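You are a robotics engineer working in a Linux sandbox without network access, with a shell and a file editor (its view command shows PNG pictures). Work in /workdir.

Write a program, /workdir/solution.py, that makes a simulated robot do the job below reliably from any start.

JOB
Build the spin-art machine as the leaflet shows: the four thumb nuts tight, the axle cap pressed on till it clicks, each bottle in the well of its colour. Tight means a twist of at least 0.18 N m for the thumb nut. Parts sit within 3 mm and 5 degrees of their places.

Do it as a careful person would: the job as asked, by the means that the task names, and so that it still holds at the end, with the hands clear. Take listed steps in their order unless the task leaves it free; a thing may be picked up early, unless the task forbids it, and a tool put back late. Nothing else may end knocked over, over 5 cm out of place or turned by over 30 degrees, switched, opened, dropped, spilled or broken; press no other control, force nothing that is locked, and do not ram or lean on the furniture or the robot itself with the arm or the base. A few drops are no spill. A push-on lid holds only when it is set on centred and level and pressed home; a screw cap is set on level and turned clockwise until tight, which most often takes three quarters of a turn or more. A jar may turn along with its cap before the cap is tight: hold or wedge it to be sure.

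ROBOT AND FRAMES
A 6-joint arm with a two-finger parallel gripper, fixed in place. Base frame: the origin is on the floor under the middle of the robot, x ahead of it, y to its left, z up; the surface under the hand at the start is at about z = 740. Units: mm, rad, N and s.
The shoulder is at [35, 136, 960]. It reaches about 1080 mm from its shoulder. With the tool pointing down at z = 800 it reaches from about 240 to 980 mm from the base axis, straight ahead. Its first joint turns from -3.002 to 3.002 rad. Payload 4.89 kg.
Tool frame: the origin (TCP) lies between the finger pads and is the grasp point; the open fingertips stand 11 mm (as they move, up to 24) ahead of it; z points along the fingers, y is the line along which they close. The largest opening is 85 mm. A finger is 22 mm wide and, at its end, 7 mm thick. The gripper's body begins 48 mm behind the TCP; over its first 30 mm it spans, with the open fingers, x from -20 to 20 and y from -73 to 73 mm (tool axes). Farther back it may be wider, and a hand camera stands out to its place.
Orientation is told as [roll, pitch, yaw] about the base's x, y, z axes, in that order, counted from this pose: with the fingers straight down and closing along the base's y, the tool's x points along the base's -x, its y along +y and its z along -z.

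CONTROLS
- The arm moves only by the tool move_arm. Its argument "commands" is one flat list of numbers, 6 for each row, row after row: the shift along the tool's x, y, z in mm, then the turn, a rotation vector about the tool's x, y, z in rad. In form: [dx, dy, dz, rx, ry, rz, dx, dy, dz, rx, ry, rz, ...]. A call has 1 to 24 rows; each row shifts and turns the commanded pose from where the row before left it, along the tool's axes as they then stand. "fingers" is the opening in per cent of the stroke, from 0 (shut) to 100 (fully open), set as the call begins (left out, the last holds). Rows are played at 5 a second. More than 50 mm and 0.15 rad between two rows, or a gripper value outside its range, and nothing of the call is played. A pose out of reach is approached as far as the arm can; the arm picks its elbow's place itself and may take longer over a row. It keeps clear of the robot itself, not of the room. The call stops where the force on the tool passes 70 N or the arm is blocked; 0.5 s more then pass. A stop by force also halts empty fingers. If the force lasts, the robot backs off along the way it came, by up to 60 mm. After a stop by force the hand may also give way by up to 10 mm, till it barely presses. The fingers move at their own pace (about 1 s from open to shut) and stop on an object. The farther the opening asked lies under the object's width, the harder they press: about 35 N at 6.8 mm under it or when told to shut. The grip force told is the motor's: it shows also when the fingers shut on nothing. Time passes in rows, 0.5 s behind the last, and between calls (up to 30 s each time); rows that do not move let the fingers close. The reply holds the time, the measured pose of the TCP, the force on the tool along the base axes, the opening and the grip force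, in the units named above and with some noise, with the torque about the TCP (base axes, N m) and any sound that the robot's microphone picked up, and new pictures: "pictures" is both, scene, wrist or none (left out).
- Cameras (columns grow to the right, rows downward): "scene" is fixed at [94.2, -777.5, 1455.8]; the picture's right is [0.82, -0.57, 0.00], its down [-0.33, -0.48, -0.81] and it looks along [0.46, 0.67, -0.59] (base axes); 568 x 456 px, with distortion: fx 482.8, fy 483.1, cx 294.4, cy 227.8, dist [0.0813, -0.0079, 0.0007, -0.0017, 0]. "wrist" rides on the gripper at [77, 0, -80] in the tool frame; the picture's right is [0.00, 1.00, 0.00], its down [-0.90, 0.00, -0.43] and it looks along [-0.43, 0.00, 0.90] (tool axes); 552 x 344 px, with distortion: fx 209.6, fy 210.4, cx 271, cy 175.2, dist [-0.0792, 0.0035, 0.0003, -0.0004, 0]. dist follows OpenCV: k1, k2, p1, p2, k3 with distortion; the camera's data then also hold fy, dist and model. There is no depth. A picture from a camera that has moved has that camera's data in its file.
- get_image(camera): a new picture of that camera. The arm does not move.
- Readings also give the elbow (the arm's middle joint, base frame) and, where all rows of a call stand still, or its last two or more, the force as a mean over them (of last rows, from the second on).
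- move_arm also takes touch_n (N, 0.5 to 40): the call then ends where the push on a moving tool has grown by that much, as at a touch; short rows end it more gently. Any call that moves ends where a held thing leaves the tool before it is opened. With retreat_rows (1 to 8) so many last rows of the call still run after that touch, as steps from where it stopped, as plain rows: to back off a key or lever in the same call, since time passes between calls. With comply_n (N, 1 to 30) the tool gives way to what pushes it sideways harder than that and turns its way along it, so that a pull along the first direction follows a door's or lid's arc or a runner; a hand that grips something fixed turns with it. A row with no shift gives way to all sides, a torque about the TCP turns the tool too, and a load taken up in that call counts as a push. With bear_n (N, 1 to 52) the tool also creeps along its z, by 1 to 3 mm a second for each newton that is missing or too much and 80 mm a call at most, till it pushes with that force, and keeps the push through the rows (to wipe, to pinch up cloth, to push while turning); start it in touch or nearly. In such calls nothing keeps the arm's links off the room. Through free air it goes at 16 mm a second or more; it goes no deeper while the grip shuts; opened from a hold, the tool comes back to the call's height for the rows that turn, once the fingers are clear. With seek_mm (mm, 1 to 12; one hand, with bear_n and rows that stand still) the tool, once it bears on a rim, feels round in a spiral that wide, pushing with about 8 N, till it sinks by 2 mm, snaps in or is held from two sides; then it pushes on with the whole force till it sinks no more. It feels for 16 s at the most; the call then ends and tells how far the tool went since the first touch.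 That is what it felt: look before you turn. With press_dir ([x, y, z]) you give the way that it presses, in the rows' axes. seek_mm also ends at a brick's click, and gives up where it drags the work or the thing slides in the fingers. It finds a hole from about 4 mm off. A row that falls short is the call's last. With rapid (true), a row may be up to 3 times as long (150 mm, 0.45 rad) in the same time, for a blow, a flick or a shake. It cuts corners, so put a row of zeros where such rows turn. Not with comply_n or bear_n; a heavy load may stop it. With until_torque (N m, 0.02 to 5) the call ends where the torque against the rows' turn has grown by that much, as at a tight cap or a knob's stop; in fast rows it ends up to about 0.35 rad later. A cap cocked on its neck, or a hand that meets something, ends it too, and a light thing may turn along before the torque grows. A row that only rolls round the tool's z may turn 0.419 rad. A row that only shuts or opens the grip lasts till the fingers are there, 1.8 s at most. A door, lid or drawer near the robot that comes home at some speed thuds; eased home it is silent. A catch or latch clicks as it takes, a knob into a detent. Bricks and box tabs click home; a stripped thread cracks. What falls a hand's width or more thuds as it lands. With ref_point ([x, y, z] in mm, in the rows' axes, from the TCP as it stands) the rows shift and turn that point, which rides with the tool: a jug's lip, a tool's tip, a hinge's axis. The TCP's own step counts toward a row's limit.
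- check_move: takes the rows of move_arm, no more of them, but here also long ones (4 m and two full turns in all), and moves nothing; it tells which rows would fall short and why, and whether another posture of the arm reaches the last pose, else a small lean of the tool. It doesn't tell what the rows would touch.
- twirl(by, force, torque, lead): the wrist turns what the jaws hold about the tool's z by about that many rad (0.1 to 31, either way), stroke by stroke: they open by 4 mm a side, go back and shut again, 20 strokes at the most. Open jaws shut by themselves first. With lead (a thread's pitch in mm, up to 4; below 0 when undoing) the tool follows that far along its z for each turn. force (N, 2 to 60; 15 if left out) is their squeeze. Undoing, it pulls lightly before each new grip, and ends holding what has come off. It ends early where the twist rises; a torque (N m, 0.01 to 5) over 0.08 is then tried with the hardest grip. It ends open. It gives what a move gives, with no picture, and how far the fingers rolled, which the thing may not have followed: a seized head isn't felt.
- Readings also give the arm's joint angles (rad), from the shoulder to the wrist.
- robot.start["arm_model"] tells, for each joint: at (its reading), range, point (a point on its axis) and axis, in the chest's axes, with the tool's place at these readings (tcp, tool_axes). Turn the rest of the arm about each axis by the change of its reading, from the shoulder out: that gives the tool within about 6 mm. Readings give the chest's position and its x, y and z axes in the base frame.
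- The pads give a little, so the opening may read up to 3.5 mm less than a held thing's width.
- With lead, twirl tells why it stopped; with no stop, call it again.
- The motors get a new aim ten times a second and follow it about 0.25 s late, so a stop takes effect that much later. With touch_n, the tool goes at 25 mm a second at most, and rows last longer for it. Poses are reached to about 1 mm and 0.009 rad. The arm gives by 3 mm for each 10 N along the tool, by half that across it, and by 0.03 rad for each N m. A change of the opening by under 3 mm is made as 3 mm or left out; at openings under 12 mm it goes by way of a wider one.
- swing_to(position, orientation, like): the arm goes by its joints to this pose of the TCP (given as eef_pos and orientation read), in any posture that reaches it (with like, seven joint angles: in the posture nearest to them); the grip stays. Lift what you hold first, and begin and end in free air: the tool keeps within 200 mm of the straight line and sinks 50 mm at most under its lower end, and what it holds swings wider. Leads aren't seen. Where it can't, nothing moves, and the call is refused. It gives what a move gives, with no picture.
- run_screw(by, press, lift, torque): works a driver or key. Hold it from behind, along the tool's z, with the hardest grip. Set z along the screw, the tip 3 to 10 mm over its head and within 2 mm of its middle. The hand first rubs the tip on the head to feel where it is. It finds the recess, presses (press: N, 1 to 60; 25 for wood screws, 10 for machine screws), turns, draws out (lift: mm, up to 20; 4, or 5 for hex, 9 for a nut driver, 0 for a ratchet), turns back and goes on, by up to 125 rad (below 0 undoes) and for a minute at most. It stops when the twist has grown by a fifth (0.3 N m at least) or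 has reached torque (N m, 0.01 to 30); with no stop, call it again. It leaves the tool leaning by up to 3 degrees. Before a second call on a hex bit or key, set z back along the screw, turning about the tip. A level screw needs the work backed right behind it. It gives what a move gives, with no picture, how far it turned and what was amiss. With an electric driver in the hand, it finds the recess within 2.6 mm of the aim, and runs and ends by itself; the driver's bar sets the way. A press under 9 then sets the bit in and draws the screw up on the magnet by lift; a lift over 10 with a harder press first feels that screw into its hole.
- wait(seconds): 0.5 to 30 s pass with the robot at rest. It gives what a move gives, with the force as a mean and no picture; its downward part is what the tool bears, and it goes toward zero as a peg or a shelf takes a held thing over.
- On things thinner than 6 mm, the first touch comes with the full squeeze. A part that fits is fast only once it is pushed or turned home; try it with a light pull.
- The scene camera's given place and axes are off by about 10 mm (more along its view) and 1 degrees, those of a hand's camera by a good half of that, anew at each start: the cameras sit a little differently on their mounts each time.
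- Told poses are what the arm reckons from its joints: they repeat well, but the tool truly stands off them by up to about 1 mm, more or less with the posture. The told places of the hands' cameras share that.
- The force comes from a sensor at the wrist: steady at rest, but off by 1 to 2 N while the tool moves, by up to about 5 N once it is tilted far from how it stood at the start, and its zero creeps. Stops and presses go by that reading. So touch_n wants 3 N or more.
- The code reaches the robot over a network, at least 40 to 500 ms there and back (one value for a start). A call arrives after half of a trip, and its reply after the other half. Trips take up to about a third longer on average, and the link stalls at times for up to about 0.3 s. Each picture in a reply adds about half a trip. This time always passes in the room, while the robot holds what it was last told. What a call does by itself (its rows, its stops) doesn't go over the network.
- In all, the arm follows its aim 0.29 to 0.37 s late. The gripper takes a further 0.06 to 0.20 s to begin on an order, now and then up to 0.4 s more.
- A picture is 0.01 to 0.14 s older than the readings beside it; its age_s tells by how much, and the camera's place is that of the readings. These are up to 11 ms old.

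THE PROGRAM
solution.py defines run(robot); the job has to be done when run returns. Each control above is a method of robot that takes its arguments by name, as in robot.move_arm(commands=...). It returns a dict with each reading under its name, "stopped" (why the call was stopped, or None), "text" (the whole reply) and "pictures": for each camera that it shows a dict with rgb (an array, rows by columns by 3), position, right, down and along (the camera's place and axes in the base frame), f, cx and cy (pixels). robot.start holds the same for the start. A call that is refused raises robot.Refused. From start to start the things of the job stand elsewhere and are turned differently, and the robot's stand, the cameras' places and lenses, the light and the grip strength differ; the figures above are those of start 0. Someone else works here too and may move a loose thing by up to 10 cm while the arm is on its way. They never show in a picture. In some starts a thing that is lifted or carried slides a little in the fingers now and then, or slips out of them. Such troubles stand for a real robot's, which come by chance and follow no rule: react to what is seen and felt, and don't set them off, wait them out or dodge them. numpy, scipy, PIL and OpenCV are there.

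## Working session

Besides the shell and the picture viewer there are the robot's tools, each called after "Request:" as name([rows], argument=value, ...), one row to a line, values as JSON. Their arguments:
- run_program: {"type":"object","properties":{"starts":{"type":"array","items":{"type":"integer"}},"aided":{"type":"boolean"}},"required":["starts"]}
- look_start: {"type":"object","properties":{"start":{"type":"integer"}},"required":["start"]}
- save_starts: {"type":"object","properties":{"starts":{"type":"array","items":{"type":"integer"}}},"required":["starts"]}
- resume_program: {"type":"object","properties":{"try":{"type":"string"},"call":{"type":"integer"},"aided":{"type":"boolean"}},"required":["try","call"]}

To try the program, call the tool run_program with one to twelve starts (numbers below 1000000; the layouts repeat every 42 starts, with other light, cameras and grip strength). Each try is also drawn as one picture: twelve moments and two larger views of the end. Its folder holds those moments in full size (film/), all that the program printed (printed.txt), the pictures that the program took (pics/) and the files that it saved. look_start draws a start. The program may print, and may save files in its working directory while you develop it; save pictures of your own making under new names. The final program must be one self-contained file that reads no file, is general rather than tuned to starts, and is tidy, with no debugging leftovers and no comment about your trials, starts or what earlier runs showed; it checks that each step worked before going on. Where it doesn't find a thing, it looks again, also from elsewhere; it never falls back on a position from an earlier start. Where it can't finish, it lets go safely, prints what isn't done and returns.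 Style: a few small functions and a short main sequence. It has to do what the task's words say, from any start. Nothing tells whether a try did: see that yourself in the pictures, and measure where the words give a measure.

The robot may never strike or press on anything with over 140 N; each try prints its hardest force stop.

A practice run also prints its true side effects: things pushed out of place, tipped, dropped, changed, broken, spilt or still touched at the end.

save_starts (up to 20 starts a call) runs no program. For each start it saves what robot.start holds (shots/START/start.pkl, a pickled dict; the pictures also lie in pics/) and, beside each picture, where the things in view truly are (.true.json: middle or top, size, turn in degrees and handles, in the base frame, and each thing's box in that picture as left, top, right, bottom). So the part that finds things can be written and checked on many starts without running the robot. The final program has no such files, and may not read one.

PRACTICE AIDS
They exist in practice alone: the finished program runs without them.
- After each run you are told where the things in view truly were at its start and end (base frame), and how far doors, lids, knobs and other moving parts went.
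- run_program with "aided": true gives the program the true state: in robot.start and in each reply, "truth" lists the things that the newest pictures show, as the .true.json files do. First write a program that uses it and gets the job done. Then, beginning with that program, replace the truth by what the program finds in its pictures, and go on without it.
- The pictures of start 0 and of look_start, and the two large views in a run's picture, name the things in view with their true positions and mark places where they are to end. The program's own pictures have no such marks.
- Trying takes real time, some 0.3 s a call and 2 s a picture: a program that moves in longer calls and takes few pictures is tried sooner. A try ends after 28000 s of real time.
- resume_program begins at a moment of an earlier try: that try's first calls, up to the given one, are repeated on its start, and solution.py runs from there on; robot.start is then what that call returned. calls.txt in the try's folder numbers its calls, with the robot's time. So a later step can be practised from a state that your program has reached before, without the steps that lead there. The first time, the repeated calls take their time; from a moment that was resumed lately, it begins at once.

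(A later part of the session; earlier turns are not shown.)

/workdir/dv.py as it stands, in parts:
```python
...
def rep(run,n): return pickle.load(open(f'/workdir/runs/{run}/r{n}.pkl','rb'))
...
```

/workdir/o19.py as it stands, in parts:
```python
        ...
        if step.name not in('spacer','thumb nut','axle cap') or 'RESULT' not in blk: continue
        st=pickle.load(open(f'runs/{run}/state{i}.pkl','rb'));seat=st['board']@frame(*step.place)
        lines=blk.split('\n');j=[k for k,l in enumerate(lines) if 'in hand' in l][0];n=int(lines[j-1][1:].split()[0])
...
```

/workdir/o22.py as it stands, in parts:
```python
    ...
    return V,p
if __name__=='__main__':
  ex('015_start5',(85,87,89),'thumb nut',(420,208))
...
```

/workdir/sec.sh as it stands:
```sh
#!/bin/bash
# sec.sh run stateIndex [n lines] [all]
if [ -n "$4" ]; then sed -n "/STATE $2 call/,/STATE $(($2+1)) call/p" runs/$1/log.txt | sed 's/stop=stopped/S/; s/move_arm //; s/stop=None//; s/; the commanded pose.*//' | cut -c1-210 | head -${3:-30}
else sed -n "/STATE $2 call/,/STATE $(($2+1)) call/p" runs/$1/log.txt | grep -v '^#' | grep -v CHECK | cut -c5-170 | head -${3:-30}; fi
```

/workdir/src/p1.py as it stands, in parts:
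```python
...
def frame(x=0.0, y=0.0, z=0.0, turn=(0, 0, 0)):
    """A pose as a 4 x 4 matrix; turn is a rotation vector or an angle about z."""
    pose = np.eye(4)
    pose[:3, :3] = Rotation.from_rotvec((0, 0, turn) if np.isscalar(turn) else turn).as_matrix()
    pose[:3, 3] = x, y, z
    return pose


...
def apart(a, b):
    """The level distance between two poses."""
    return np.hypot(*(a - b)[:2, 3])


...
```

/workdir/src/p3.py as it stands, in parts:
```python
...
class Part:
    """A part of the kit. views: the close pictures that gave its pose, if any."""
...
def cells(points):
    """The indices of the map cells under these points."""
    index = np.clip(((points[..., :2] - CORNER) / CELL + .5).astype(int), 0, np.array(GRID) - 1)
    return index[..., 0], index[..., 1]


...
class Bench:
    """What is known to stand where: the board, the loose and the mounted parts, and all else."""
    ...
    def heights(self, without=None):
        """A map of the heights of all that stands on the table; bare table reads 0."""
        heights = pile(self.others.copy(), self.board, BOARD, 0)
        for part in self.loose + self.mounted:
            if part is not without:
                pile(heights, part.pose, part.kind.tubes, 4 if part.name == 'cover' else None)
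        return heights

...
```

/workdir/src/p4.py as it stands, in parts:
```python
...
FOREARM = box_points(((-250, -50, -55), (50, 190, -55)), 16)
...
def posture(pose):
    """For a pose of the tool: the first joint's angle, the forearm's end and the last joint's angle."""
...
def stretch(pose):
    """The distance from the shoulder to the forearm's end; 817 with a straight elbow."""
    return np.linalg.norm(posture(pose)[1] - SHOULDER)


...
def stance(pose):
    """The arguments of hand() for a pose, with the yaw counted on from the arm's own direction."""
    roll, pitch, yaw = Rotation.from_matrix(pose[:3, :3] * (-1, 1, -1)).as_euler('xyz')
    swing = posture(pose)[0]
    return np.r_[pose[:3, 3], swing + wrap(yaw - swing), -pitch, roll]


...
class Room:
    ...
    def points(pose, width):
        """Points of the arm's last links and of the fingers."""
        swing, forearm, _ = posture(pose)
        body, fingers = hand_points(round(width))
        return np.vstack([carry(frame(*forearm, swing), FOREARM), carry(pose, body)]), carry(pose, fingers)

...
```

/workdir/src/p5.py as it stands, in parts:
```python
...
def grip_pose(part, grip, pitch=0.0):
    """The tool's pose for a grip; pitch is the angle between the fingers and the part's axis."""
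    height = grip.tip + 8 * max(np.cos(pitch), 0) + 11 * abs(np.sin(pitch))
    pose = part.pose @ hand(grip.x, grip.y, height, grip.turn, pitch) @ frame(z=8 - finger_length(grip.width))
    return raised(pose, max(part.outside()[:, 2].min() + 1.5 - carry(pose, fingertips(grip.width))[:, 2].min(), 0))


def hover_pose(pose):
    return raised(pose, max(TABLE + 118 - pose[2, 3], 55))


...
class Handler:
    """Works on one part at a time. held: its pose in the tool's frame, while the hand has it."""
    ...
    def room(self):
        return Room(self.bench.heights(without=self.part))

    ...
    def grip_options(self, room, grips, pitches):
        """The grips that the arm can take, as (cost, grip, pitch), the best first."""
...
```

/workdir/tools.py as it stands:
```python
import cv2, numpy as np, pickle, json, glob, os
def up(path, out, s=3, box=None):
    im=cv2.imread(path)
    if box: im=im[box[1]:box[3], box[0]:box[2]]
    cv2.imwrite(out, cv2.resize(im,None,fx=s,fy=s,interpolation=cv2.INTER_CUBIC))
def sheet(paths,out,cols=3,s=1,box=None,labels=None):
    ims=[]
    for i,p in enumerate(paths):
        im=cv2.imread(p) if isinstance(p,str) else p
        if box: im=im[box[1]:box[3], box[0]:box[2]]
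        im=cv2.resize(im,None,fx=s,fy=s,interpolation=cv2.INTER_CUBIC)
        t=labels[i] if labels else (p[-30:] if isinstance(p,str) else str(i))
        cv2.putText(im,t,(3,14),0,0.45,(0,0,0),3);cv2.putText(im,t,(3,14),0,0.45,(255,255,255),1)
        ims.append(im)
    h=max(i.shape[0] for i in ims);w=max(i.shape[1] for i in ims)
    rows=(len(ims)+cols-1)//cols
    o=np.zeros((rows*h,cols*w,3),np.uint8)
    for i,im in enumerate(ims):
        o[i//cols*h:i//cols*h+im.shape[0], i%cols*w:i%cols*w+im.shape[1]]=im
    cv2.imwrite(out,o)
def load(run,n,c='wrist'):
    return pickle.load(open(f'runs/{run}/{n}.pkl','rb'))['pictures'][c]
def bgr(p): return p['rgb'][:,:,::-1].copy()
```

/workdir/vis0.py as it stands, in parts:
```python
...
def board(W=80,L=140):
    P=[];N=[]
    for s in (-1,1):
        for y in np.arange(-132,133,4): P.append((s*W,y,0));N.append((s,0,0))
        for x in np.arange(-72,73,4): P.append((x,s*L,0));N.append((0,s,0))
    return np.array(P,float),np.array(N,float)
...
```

```bash
cd /workdir; f(){ sed -n "$2p" runs/016_start$1/log.txt | grep -v "pictures\|CHECK\|fingers': 100" | sed 's/stop=stopped/S/; s/move_arm //; s/stop=None//; s/; the commanded pose.*//;s/ T=.*w=/ w=/' | cut -c1-170; echo; }; f 13 247,305; f 14 209,290;  f 19 460,500; grep CHECK runs/016_start14/log.txt | sed -n '1,3p;20,22p' | cut -c1-220
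```

```text
    ===== spacer
    plan lean spacer [974.59 449.68] cost 5705.9 [17.6  12.    2.97  0.    0.  ] -55.0 [170. -55.   0.]
#169 n=24 {'fingers': 34.24} -> t=406.5 p=[854.8, 479.2, 872.2] o=[-0.002, 0.743, 2.306] F=[-3.7, -0.9, 2.1] w=28.9 g=0.0  
#170 n=9 {'fingers': 34.24} -> t=409.1 p=[962.3, 452.1, 858.6] o=[-0.01, 0.961, 2.96] F=[-3.7, -1.6, 4.0] w=28.9 g=0.1  
    sight [(array([972.06, 451.71]), 1.71), (array([1043.87,  378.85]), 1.01), (array([1016.32,  370.57]), 0.89), (array([990.23, 376.24]), 0.87)]
    fit [972.05 451.72 739.62] -0.4 0.55
#172 n=3 {} -> t=411.8 p=[959.3, 453.9, 802.2] o=[0.005, 0.959, 2.962] F=[-3.7, -1.9, 4.6] w=28.9 g=0.1  
#173 n=7 {'touch_n': 5} -> t=414.1 p=[962.2, 456.2, 800.7] o=[-0.028, 0.983, 2.936] F=[-4.2, -1.3, 4.1] w=28.9 g=0.0 S in row 7: the arm was blocked (forearm on something
    TROUBLE something is in the way of the fingers [962.2 456.2 800.7] 
#174 n=2 {'fingers': 44.0} -> t=415.5 p=[961.6, 456.2, 799.7] o=[-0.019, 0.979, 2.943] F=[-4.0, -1.7, 4.02] w=38.0 g=0.0  the forearm leant on something, up to 16 N | har
#175 n=4 {} -> t=417.1 p=[961.8, 456.0, 827.8] o=[-0.018, 0.976, 2.944] F=[-4.4, -1.8, 4.5] w=38.0 g=0.0  the forearm leant on something, up to 5 N | hardest press of bas
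    track [-0.57  0.16] 0.06 170 [657.08 190.21]
    ranked [(0, 2.75), (180, 2.73), (161, 2.08)]
    EXAMINE [972.05 451.72 779.62] 120 [972.65 451.17 740.36] tilt 0.0 foot 740.4 0.53
    ranked [(40, 2.49), (135, 2.44), (45, 2.15)]
    EXAMINE [972.65 451.17 751.03] 75 [981.49 453.14 756.42] tilt 40.1 foot 750.7 0.34
    plan lean spacer [981.49 453.14] cost 8590.5 [17.6  12.    5.24  0.    0.  ] -14.999999999999998 [ 49.79  20.29 -19.49]
#194 n=11 {'fingers': 34.24} -> t=476.7 p=[881.7, 425.4, 954.6] o=[-0.101, -0.114, 0.588] F=[-1.2, 0.1, 0.8] w=29.2 g=0.0  out of reach, approached as far as the arm can:
#195 n=8 {} -> t=479.1 p=[960.8, 447.8, 825.5] o=[-0.339, -0.358, 0.868] F=[-2.3, -0.5, 3.0] w=29.2 g=0.0  hardest press of base, trunk or arm so far: 78 N | stops so far
#196 n=10 {'touch_n': 5} -> t=482.0 p=[960.4, 447.2, 788.0] o=[-0.342, -0.349, 0.868] F=[-2.1, -1.0, 2.6] w=29.2 g=0.1  hardest press of base, trunk or arm so far: 78 N |
    close [0. 0. 0.] tool [-6.27  0.49 37.92] turn 0.0 0.2
#198 n=2 {'fingers': 8.94} -> t=485.0 p=[960.2, 447.9, 791.6] o=[-0.344, -0.352, 0.869] F=[-2.99, -0.54, 5.57] w=6.8 g=1.5  hardest press of base, trunk or arm so far: 78
    TROUBLE the spacer is not in the fingers [960.2 447.9 791.6] 
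#199 n=2 {'fingers': 18.0} -> t=486.9 p=[960.2, 447.9, 791.2] o=[-0.344, -0.354, 0.869] F=[-2.3, -0.57, 2.52] w=15.6 g=0.1  hardest press of base, trunk or arm so far: 78
#200 n=4 {} -> t=488.5 p=[960.3, 447.4, 817.7] o=[-0.344, -0.354, 0.869] F=[-1.4, -0.2, 1.9] w=15.6 g=0.0  hardest press of base, trunk or arm so far: 78 N | stops so far
    track [ 0.15 -0.01] 0.02 171 [657.22 190.2 ]
    ranked [(0, 2.34), (180, 2.33), (158, 1.71)]
    EXAMINE [975.02 450.81 779.62] 120 [980.45 452.6  738.9 ] tilt 0.0 foot 738.9 0.6

    plan lean spacer [904.38 620.65] cost 14728.3 [17.6  12.    4.01  0.    0.  ] -40.0 [-130.  -40.    0.]
#140 n=24 {'fingers': 34.24} -> t=264.4 p=[898.1, 611.2, 944.5] o=[0.002, 0.695, -2.269] F=[1.2, -0.6, 1.2] w=28.9 g=0.0  
#141 n=2 {'fingers': 34.24} -> t=265.5 p=[894.2, 615.6, 869.0] o=[0.061, 0.686, -2.244] F=[-9.1, 5.1, 17.7] w=29.6 g=2.9  
    sight [(array([902.69, 619.58]), 1.63), (array([991.76, 539.99]), 0.94), (array([1020.56,  494.04]), 0.65), (array([1022.13,  520.97]), 0.61)]
    fit [902.62 619.76 739.62] -0.1 0.67
#143 n=3 {} -> t=267.9 p=[897.3, 611.8, 795.3] o=[-0.061, 0.71, -2.3] F=[0.8, -0.7, 2.0] w=28.9 g=0.0  
#144 n=5 {'touch_n': 5} -> t=269.0 p=[896.7, 611.5, 793.1] o=[-0.051, 0.709, -2.293] F=[1.8, -0.9, 1.0] w=28.9 g=0.1 S in row 3: the force on the tool changed by as much 
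    TROUBLE something is in the way of the fingers [896.7 611.5 793.1] 
#145 n=2 {'fingers': 44.0} -> t=270.3 p=[896.8, 611.5, 793.4] o=[-0.051, 0.71, -2.293] F=[1.94, -1.18, 1.4] w=38.0 g=0.1  
#146 n=4 {} -> t=271.8 p=[897.2, 611.5, 823.4] o=[-0.051, 0.71, -2.293] F=[1.5, -0.9, 0.2] w=38.0 g=0.0  
    track [0.33 0.09] -0.03 169 [608.14 340.42]
    ranked [(0, 2.24), (180, 2.23), (166, 1.58)]
    EXAMINE [902.62 619.76 779.62] 120 [902.67 620.87 741.11] tilt 0.0 foot 741.1 0.59
    ranked [(180, 1.61), (0, 1.55), (164, 1.48)]
    EXAMINE [902.67 620.87 751.78] 75 [909.04 623.95 767.9 ] tilt 180.0 foot 735.9 0.33
    TROUBLE the spacer is out of reach [771.3 542.8 852.6] 
#173 n=4 {} -> t=332.2 p=[771.3, 542.5, 881.8] o=[-0.001, -0.005, 0.454] F=[0.3, -0.1, 0.2] w=85.3 g=0.1  
    track [ 0.02 -0.07] -0.0 171 [608.16 340.35]
    ranked [(180, 2.23), (0, 2.17), (26, 1.96)]
    EXAMINE [909.04 623.95 779.62] 120 [903.82 621.12 771.66] tilt 180.0 foot 739.7 0.56
    ranked [(0, 2.18), (180, 2.17), (25, 2.1)]
    EXAMINE [903.82 621.12 760.99] 75 [903.6  621.14 740.06] tilt 0.0 foot 740.1 0.58
    TROUBLE the spacer is out of reach [773.2 547.9 934.9] 
#203 n=4 {} -> t=386.0 p=[771.7, 546.2, 949.6] o=[0.002, -0.014, 0.499] F=[0.8, 0.0, -0.6] w=85.3 g=0.0  out of reach, approached as far as the arm can: row 3 (row 3: joi

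    STATE 12 call 316
    ===== splash guard
    plan splash guard [ 763.37 -109.84] cost 0.0
#317 n=7 {'fingers': 56.47} -> t=815.5 p=[763.7, -109.5, 857.4] o=[0.002, 0.005, -0.347] F=[0.4, -0.1, 0.6] w=48.5 g=0.1  
    sight [(array([ 763.01, -108.71]), 1.77)]
    fit [ 763.08 -108.72  739.92] -1.0 0.92
#319 n=3 {} -> t=818.3 p=[763.2, -109.2, 810.5] o=[0.0, -0.002, -0.368] F=[0.6, -0.6, 1.2] w=48.5 g=0.0  
#320 n=11 {'touch_n': 5} -> t=820.0 p=[763.6, -109.1, 801.1] o=[0.002, -0.002, -0.368] F=[0.8, -0.8, 1.6] w=48.5 g=0.5 S in row 5: the force on the tool changed by as muc
    TROUBLE something is in the way of the fingers [ 763.6 -109.1  801.1] 
#321 n=2 {'fingers': 67.06} -> t=821.6 p=[762.8, -108.7, 801.3] o=[0.0, -0.002, -0.368] F=[0.41, -0.43, 0.72] w=57.2 g=0.0  
#322 n=4 {} -> t=823.2 p=[763.5, -109.0, 831.2] o=[0.0, -0.002, -0.368] F=[0.1, -0.5, 0.1] w=57.2 g=0.0  
    track [-0.02  0.29] 0.05 0.54 [706.95 144.9 ]
    ranked [(0, 4.1), (180, 3.74), (16, 1.67)]
    EXAMINE [ 763.08 -108.72  779.92] 120 [698.95 -78.8  739.49] tilt 0.0 foot 739.5 0.87
    ranked [(0, 3.67), (180, 3.08), (177, 1.55)]
    EXAMINE [698.95 -78.8  758.07] 75 [699.02 -78.94 740.67] tilt 0.0 foot 740.7 0.89
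    plan splash guard [699.02 -78.94] cost 0.0
#338 n=14 {'fingers': 56.47} -> t=899.2 p=[698.6, -79.2, 858.6] o=[0.005, 0.0, -0.588] F=[0.3, -0.2, 0.3] w=48.5 g=0.0  
#339 n=2 {} -> t=900.4 p=[699.0, -78.8, 811.7] o=[-0.003, -0.002, -0.59] F=[0.6, -0.5, 0.9] w=48.5 g=0.0  
#340 n=11 {'touch_n': 5} -> t=903.5 p=[699.3, -79.0, 767.2] o=[-0.004, -0.002, -0.581] F=[0.0, -0.6, 0.2] w=48.5 g=0.1  
    close [ 0.02  0.   -0.13] tool [ 0.22  0.06 26.65] turn -0.01 0.87
#342 n=2 {'fingers': 31.18} -> t=906.6 p=[699.2, -79.0, 767.3] o=[0.003, 0.0, -0.581] F=[0.28, -0.49, 0.45] w=36.9 g=41.3  
#343 n=15 {} -> t=908.5 p=[700.0, -40.9, 844.5] o=[-0.003, -0.001, -0.784] F=[0.0, -0.8, 0.0] w=26.4 g=0.1 S in row 4: the held thing left the tool
    TROUBLE stopped in row 4: the held thing left the tool

    CHECK would fall short: row 4, 5, 6 (row 4: joint 3 at its end (1 is at the shoulder); short by 11.0 mm and 0.087 rad; another posture of the arm reaches the last pose)
    CHECK would fall short: row 4, 5, 6 (row 4: joint 3 at its end (1 is at the shoulder); short by 22.0 mm and 0.175 rad; another posture of the arm reaches the last pose)
    CHECK would fall short: row 1, 2, 3, 4, 5, 6, 7 (row 1: joint 3 at its end (1 is at the shoulder); short by 22.0 mm and 0.122 rad; another posture of the arm reaches the last pose)
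    CHECK would fall short: row 1, 2, 3, 4, 5, 6 (row 1: joint 3 at its end (1 is at the shoulder); short by 13.0 mm and 0.401 rad; another posture of the arm reaches the last pose)
    CHECK would fall short: row 1, 2, 3, 4, 5, 6 (row 1: joint 3 at its end (1 is at the shoulder); short by 13.0 mm and 0.401 rad; another posture of the arm reaches the last pose)
    CHECK would fall short: row 1, 2, 3, 4, 5, 6, 7 (row 1: joint 3 at its end (1 is at the shoulder); short by 9.0 mm and 0.367 rad; another posture of the arm reaches the last pose)
```

```bash
cd /workdir; cat > o28.py <<'E'
from dv import *
def bench_of(run,i):
    s=pickle.load(open(f'runs/{run}/state{i}.pkl','rb'));b=Bench(s['board']);b.loose=[Part(*x) for x in s['loose']];b.mounted=[Part(*x) for x in s['mounted']];b.others=s['others'];b.top=s['top'];return b
def hmap(b):
    h=b.heights();im=cv2.applyColorMap(np.uint8(np.clip((h-735)*1.2,0,255)*(h>0)),cv2.COLORMAP_TURBO);im[~b.top&(h==0)]=0
    return np.ascontiguousarray(im[::-1,::-1][40:,20:])
if __name__=='__main__':
  ims=[]
  for s in (13,14):
    run=f'016_start{s}';ims.append(cv2.resize(hmap(bench_of(run,0)),None,fx=.75,fy=.75))
    ims.append(cv2.imread(sorted(glob.glob(f'runs/{run}/film/*'))[0]))
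  ims.append(rep('016_start13',171)['pictures']['wrist']['rgb'][:,:,::-1].copy());ims.append(rep('016_start14',142)['pictures']['wrist']['rgb'][:,:,::-1].copy())
  sheet(ims,'v/a.png',2)
E
python o28.py; grep -h "hardest press" runs/016_start*/log.txt | grep -o "hardest press[^|]*" | sort | uniq -c; grep -l "hardest press" runs/01[46]*/log.txt; grep -m3 -h "leant" runs/016_start13/log.txt | cut -c150-500
```

```text
    386 hardest press of base, trunk or arm so far: 78 N 
runs/016_start13/log.txt
op=stopped in row 7: the arm was blocked (forearm on something outside); the commanded pose is now the measured one the forearm leant on something, up to 78 N | hardest press of base, trunk or arm so far: 78 N | stops so far: 1
0 stop=None the forearm leant on something, up to 16 N | hardest press of base, trunk or arm so far: 78 N | stops so far: 1
forearm leant on something, up to 5 N | hardest press of base, trunk or arm so far: 78 N | stops so far: 1
```

View /workdir/v/a.png

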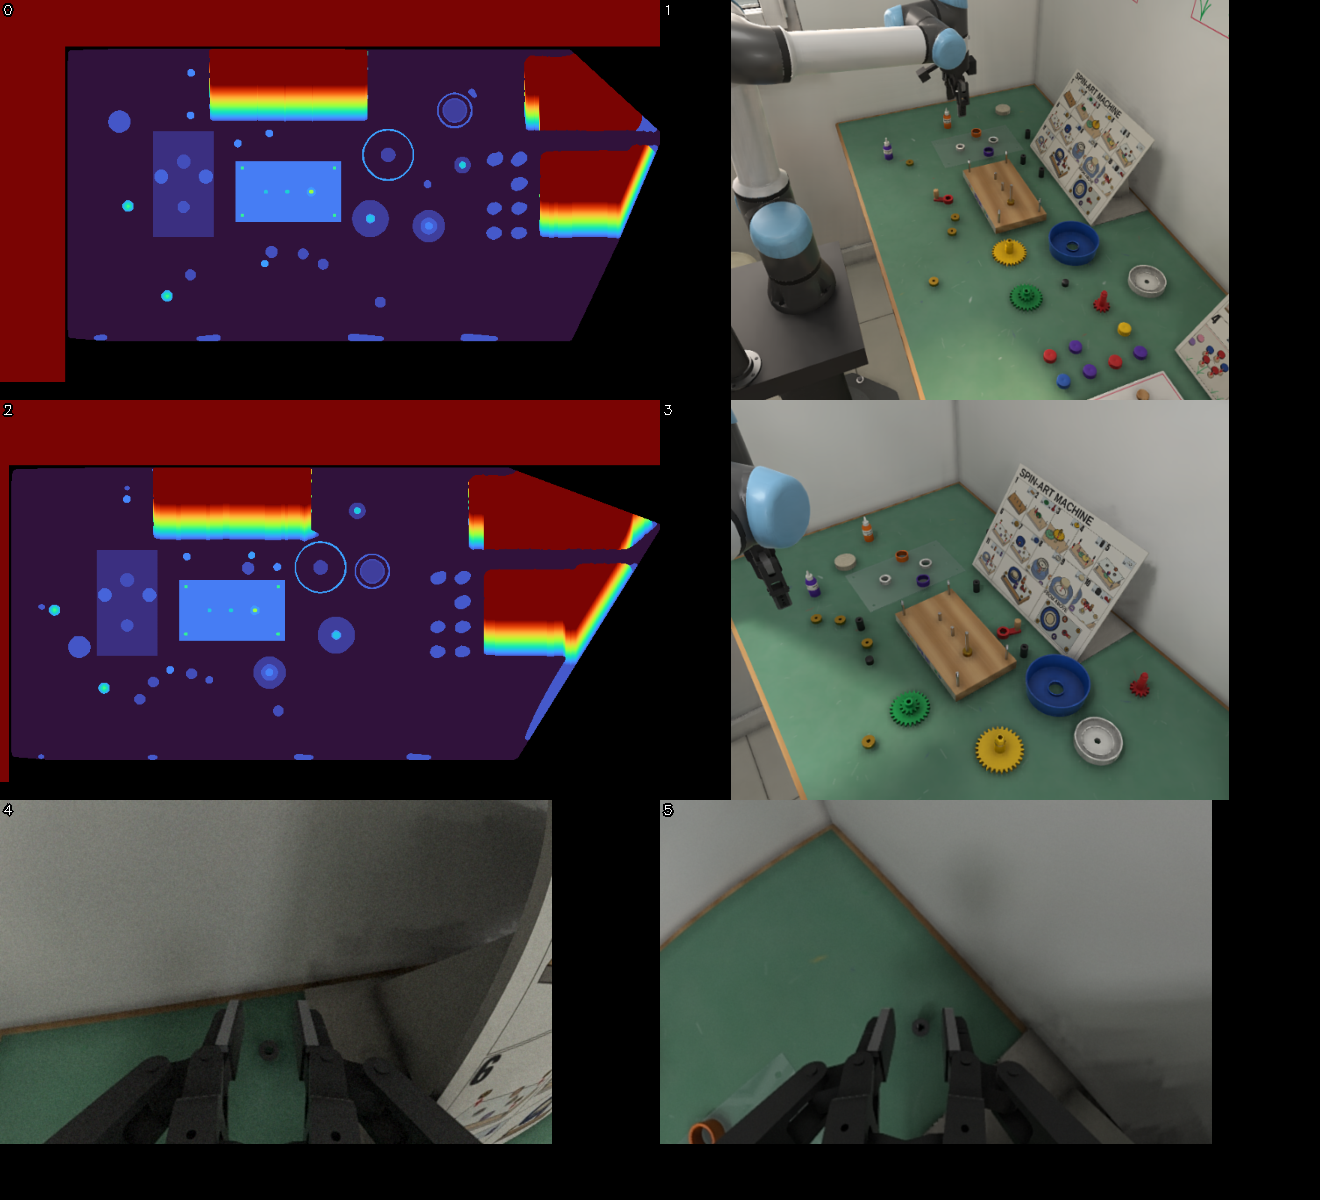

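```bash
cd /workdir; cat > o29.py <<'E'
from o28 import *
r=pickle.load(open('shots/0/start.pkl','rb')) if glob.glob('shots/0/start.pkl') else None
m=r['arm_model'];print(m if not isinstance(m,dict) else {k:v for k,v in m.items()})
class A: pass
for run,xy in (('016_start13',(974,450)),('016_start14',(904,620))):
    b=bench_of(run,5);H=Handler(A(),b);H.part=min(b.loose,key=lambda p:apart(p.pose,frame(*xy)));room=H.room()
    print(run,H.part.pose[:3,3])
    pitches=np.radians(np.arange(-65,40,5))
    for c,g,p in H.grip_options(room,H.part.kind.grips,pitches)[:16]:
        q=grip_pose(H.part,g,p);print(round(c),np.degrees(stance(q)[3:]).round(),round(stretch(q)),round(stretch(hover_pose(q))),round(posture(q)[2],2))
E
python o29.py; grep -c CHECK runs/016_start1[34]/log.txt; sed -n 225,247p runs/016_start13/log.txt | grep CHECK | cut -c1-200 | head -5
```

```text
{'at': [0.17785, 0.10315, 0.0, 1.82335, 1.92876, 1.56696, 0.18378], 'range': [[-2.96706, 2.96706], [-1.65806, 1.95477], [0.0, 0.0], [0.03491, 2.86234], [-1.15192, 4.76475], [-2.96706, 2.96706], [-3.05433, 3.05433]], 'point': [[60.0, 0.0, 0.0], [35.6, 135.8, 0.0], [35.6, 135.8, 0.0], [101.9, 14.6, 422.7], [463.5, 79.7, 286.2], [441.0, 204.7, 286.2], [539.6, 222.8, 186.4]], 'axis': [[0.0, 0.0, 1.0], [-0.177, 0.9842, 0.0], [0.0, 0.0, 0.0], [-0.177, 0.9842, 0.0], [0.177, -0.9842, 0.0], [-0.9842, -0.177, -0.0023], [0.0015, 0.0042, -1.0]], 'slides': [False, False, False, False, False, False, False], 'tcp': [539.8, 223.4, 44.4], 'tool_axes': [[-1.0, 0.0059, -0.0015], [0.0059, 1.0, 0.0042], [0.0015, 0.0042, -1.0]]}
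016_start13 [974.59 449.68 739.62]
5709 [170. -55.   0.] 791 783 -2.75
5826 [170. -45.   0.] 795 791 -2.69
6016 [170. -50.   0.] 792 786 -2.72
6257 [170. -40.   0.] 800 799 -2.67
11052 [180. -35.   0.] 796 796 -2.83
11052 [180. -40.   0.] 786 784 -2.84
11068 [180. -45.   0.] 779 775 -2.86
11183 [180. -50.   0.] 775 768 -2.88
11978 [180. -55.   0.] 773 764 -2.9
13307 [10. 30.  0.] 799 801 0.15
13553 [10. 35. -0.] 786 786 0.14
14863 [170. -60.   0.] 794 783 -2.79
16067 [20. 30.  0.] 794 796 -0.02
19223 [180. -60.   0.] 775 763 -2.93
19519 [30. 30.  0.] 793 795 -0.2
20126 [-140.  -30.    0.] 796 798 2.77
016_start14 [904.38 620.65 739.62]
3320 [190. -50.   0.] 804 798 -2.87
7596 [190. -55.   0.] 802 793 -2.9
14728 [-130.  -40.    0.] 800 798 2.8
16091 [-130.  -45.    0.] 791 787 2.82
17852 [-130.  -50.    0.] 785 779 2.84
17914 [-120.  -40.    0.] 807 806 2.63
18523 [190. -60.   0.] 803 792 -2.92
19896 [-120.  -45.    0.] 799 795 2.65
21742 [-130.  -55.    0.] 782 773 2.87
21929 [-120.  -50.    0.] 793 787 2.68
25757 [-120.  -55.    0.] 791 782 2.72
26538 [-110.  -50.    0.] 806 801 2.5
29022 [-110.  -55.    0.] 804 796 2.54
29728 [-130.  -60.    0.] 782 770 2.9
32481 [-120.  -60.    0.] 791 780 2.76
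36521 [-110.  -60.    0.] 805 795 2.59
runs/016_start13/log.txt:9
runs/016_start14/log.txt:55
```

```bash
cd /workdir; cat > o29.py <<'E'
from o28 import *
class A: pass
def why(room,q,w):
    links,f=room.points(q,w);out=[]
    for nm,P in (('forearm',links[:len(FOREARM)]),('body',links[len(FOREARM):]),('fingers',f)):
        d=room.heights[cells(P)]-P[:,2];k=d>0
        if k.any(): i=d.argmax();out.append(f'{nm} n={k.sum()} by {d.max():.0f} at {P[i].round()}')
    return '; '.join(out)
if __name__=='__main__':
 for run,xy in (('016_start13',(974,450)),('016_start14',(904,620))):
    b=bench_of(run,6);H=Handler(A(),b);H.part=min(b.loose,key=lambda p:apart(p.pose,frame(*xy)))
    if apart(H.part.pose,frame(*xy))>20: b=bench_of(run,5);H=Handler(A(),b);H.part=min(b.loose,key=lambda p:apart(p.pose,frame(*xy)))
    b.loose=[p for p in b.loose if p.name!='spacer' or p is H.part];room=H.room()
    print(run,H.part.pose[:3,3],b.board[:2,3])
    pitches=np.radians(np.arange(-65,40,5))
    for c,g,p in H.grip_options(room,H.part.kind.grips,pitches)[:12]:
        q=grip_pose(H.part,g,p);print(round(c),np.degrees(stance(q)[3:]).round(),round(stretch(q)),round(posture(q)[2],2),why(room,q,28))
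E
python o29.py; ./sec.sh 016_start14 6 60 | grep -v "ranked\|track\|EXAM"; ./sec.sh 016_start14 5 60 | grep "plan"; ./sec.sh 016_start13 6 60 | grep "plan\|aside"; ./sec.sh 016_start13 5 60 | grep "plan\|aside"
```

```text
016_start13 [974.59 449.68 739.62] [657.65 190.05]
5706 [170. -55.   0.] 791 -2.75 forearm n=6 by 42 at [655. 246. 783.]; fingers n=18 by 149 at [946. 395. 803.]
5826 [170. -45.   0.] 795 -2.69 fingers n=25 by 159 at [953. 394. 805.]
6016 [170. -50.   0.] 792 -2.72 forearm n=6 by 9 at [660. 242. 806.]; fingers n=21 by 156 at [949. 394. 804.]
6257 [170. -40.   0.] 800 -2.67 fingers n=29 by 170 at [956. 393. 806.]
11052 [180. -35.   0.] 796 -2.83 fingers n=96 by 198 at [970. 391. 806.]
11052 [180. -40.   0.] 786 -2.84 fingers n=96 by 190 at [966. 391. 806.]
11068 [180. -45.   0.] 779 -2.86 fingers n=96 by 183 at [963. 391. 805.]
11182 [180. -50.   0.] 775 -2.88 forearm n=2 by 22 at [655. 247. 802.]; fingers n=96 by 180 at [959. 391. 804.]
11883 [180. -55.   0.] 773 -2.9 forearm n=14 by 37 at [663. 255. 779.]; fingers n=96 by 173 at [956. 391. 803.]
13307 [10. 30.  0.] 799 0.15 body n=15 by 59 at [920. 397. 837.]; fingers n=122 by 206 at [970. 389. 798.]
13553 [10. 35. -0.] 786 0.14 body n=15 by 66 at [924. 398. 838.]; fingers n=127 by 205 at [974. 390. 801.]
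14863 [170. -60.   0.] 794 -2.79 forearm n=154 by 67 at [651. 250. 758.]; fingers n=17 by 147 at [943. 395. 801.]
016_start14 [904.38 620.65 739.62] [607.82 340.33]
3320 [190. -50.   0.] 804 -2.87 forearm n=2 by 22 at [601. 403. 802.]; fingers n=5 by 23 at [837. 549. 805.]
7596 [190. -55.   0.] 802 -2.9 forearm n=36 by 37 at [616. 400. 779.]; fingers n=6 by 27 at [847. 551. 789.]
14728 [-130.  -40.    0.] 800 2.8 forearm n=4 by 13 at [849. 314. 847.]; body n=99 by 111 at [895. 544. 833.]; fingers n=64 by 210 at [921. 549. 786.]
16091 [-130.  -45.    0.] 791 2.82 forearm n=6 by 22 at [842. 303. 826.]; body n=109 by 117 at [886. 533. 819.]; fingers n=83 by 209 at [920. 548. 783.]
17856 [-130.  -50.    0.] 785 2.84 forearm n=18 by 33 at [836. 294. 803.]; body n=118 by 117 at [878. 524. 803.]; fingers n=108 by 217 at [919. 547. 779.]
17914 [-120.  -40.    0.] 807 2.63 forearm n=12 by 40 at [865. 295. 852.]; body n=177 by 143 at [904. 535. 825.]; fingers n=59 by 213 at [931. 548. 793.]
18385 [190. -60.   0.] 803 -2.92 forearm n=254 by 70 at [611. 401. 755.]; fingers n=8 by 29 at [846. 550. 783.]
19896 [-120.  -45.    0.] 799 2.65 forearm n=16 by 50 at [858. 282. 830.]; body n=206 by 149 at [901. 531. 819.]; fingers n=85 by 218 at [930. 546. 788.]
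21818 [-130.  -55.    0.] 782 2.87 forearm n=90 by 49 at [614. 271. 780.]; body n=147 by 123 at [871. 516. 785.]; fingers n=129 by 218 at [919. 546. 774.]
21929 [-120.  -50.    0.] 793 2.68 forearm n=30 by 64 at [854. 270. 808.]; body n=235 by 154 at [891. 514. 794.]; fingers n=108 by 222 at [929. 545. 784.]
25759 [-120.  -55.    0.] 791 2.72 forearm n=120 by 84 at [851. 260. 784.]; body n=266 by 159 at [890. 512. 785.]; fingers n=130 by 227 at [928. 544. 779.]
26538 [-110.  -50.    0.] 806 2.5 forearm n=48 by 101 at [874. 252. 815.]; body n=397 by 190 at [910. 513. 794.]; fingers n=102 by 217 at [932. 547. 789.]
STATE 6 call 136
===== spacer
plan lean spacer [904.38 620.65] cost 14728.3 [17.6  12.    4.01  0.    0.  ] -40.0 [-130.  -40.    0.]
sight [(array([902.69, 619.58]), 1.63), (array([991.76, 539.99]), 0.94), (array([1020.56,  494.04]), 0.65), (array([1022.13,  520.97]), 0.61)]
fit [902.62 619.76 739.62] -0.1 0.67
TROUBLE something is in the way of the fingers [896.7 611.5 793.1] 
TROUBLE the spacer is out of reach [771.3 542.8 852.6] 
TROUBLE the spacer is out of reach [773.2 547.9 934.9] 
TROUBLE the spacer is out of reach [774.6 544.8 853.3] 
TROUBLE the spacer is out of reach [773.7 546.7 854.1] 
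plan lean spacer [902.57 620.8 ] cost 10698.4 [17.6  12.    3.67  0.    0.  ] -145.0 [35.11 35.    0.  ]
close [0. 0. 0.] tool [-10.34   0.13   1.68] turn 0.0 0.74
aside [315.35 783.39 753.06] pitch -145 [183.35 -55.11   0.  ] tilt 90
plan lean spacer [348.4  790.72] cost 10.3 [17.6  12.    4.54  0.    0.  ] 35.0 [188.69 -54.76   7.66]
close [0. 0. 0.] tool [ 7.98  0.24 41.69] turn 0.0 0.64
aside [342.   783.98 739.64] pitch 35 [173.42  34.84   0.  ] tilt 0
plan spacer [342.   783.98] cost 0.0
sight [(array([342.02, 785.21]), 1.69), (array([164.01, 749.43]), 1.08), (array([189.55, 725.73]), 0.9), (array([180.2 , 728.08]), 0.88)]
fit [342.04 785.23 739.62] -14.3 0.87
close [-0.17  0.12  0.3 ] tool [ 0.04  0.72 35.98] turn 0.0 0.66
in hand [-0.17  0.36 36.26] change [-0.21 -0.36  0.28] [-0.03 -0.49 -0.  ] 0.87
seat cost 3.2 err [-0.06 -0.05 -0.08 -0.   -0.   -0.01]
RESULT spacer gap 35.6 [-0.1  -0.93]
SEEK gap 0.0 [ 1.41 -3.98] it sank and bears agai
after [-1.2  0. ] 0.58
STATE 7 call 343
plan spacer [751.38 460.65] cost 0.0
plan lean spacer [974.59 449.68] cost 5705.9 [17.6  12.    2.97  0.    0.  ] -55.0 [170. -55.   0.]
plan lean spacer [981.49 453.14] cost 8590.5 [17.6  12.    5.24  0.    0.  ] -14.999999999999998 [ 49.79  20.29 -19.49]
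plan lean spacer [982.95 453.53] cost 11725.1 [17.6  12.    4.36  0.    0.  ] 35.0 [ 9.71 35.    0.  ]
aside [790.   336.   739.62] pitch 35 [-52.42  34.78  -0.  ] tilt 0
plan spacer [790. 336.] cost 0.0
plan lean spacer [861.45 450.82] cost 1.8 [17.6  12.    5.76  0.    0.  ] 10.0 [-30.  10.   0.]
aside [790.02 336.02 739.64] pitch 10 [-39.12   9.8    0.  ] tilt 0
plan spacer [790.02 336.02] cost 0.0
```

```bash
cd /workdir; ls; ls src exp runs | head -150; wc -l src/*.py; cat b.sh
```

```text
__pycache__
b.sh
dv.py
exp
fx.pkl
lib0.py
o1.py
o10.py
o11.py
o12.py
o13.py
o14.py
o15.py
o16.py
o17.py
o18.py
o19.py
o2.py
o20.py
o21.py
o22.py
o23.py
o24.py
o25.py
o26.py
o27.py
o28.py
o29.py
o3.py
o4.py
o5.py
o6.py
o7.py
o8.py
o9.py
pics
runs
sec.sh
shots
solution.py
src
src_old1
src_old2
start0
t1.py
t2.py
t3.py
t4.py
t5.py
t6.py
tools.py
v
vis0.py
exp:
e1.py
e2.py
e3.py
e4.py
e5.py
e6.py
e7.py
e8.py
e9.py

runs:
002_start1
005_start0
006_start0
007_start0
008_start0
008_start1
008_start10
008_start11
008_start2
008_start3
008_start4
008_start5
008_start6
008_start7
008_start8
008_start9
009_start0
009_start11
009_start8
010_start0
011_start0
012_start0
012_start3
013_start0
013_start11
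013_start3
013_start8
014_start1
014_start11
014_start2
014_start3
014_start5
014_start6
015_start1
015_start5
015_start6
016_start12
016_start13
016_start14
016_start15
016_start16
016_start17
016_start18
016_start19

src:
dev.py
p1.py
p2.py
p3.py
p4.py
p5.py
p6.py
   25 src/dev.py
  227 src/p1.py
  405 src/p2.py
  155 src/p3.py
  191 src/p4.py
  237 src/p5.py
  269 src/p6.py
 1509 total
#!/bin/bash
# b.sh "expfiles" [run step]
cd /workdir; cat src/p[0-9].py src/dev.py $1 > solution.py
if [ -n "$2" ]; then python - $2 $3 <<'P'
import sys,zlib,base64
s=base64.b64encode(zlib.compress(open(f'runs/{sys.argv[1]}/state{sys.argv[2]}.pkl','rb').read())).decode()
t=open('solution.py').read().replace('STATE=None',f'STATE="{s}"');open('solution.py','w').write(t)
P
grep "STATE $3 " runs/$2/log.txt; fi
python -m py_compile solution.py
```

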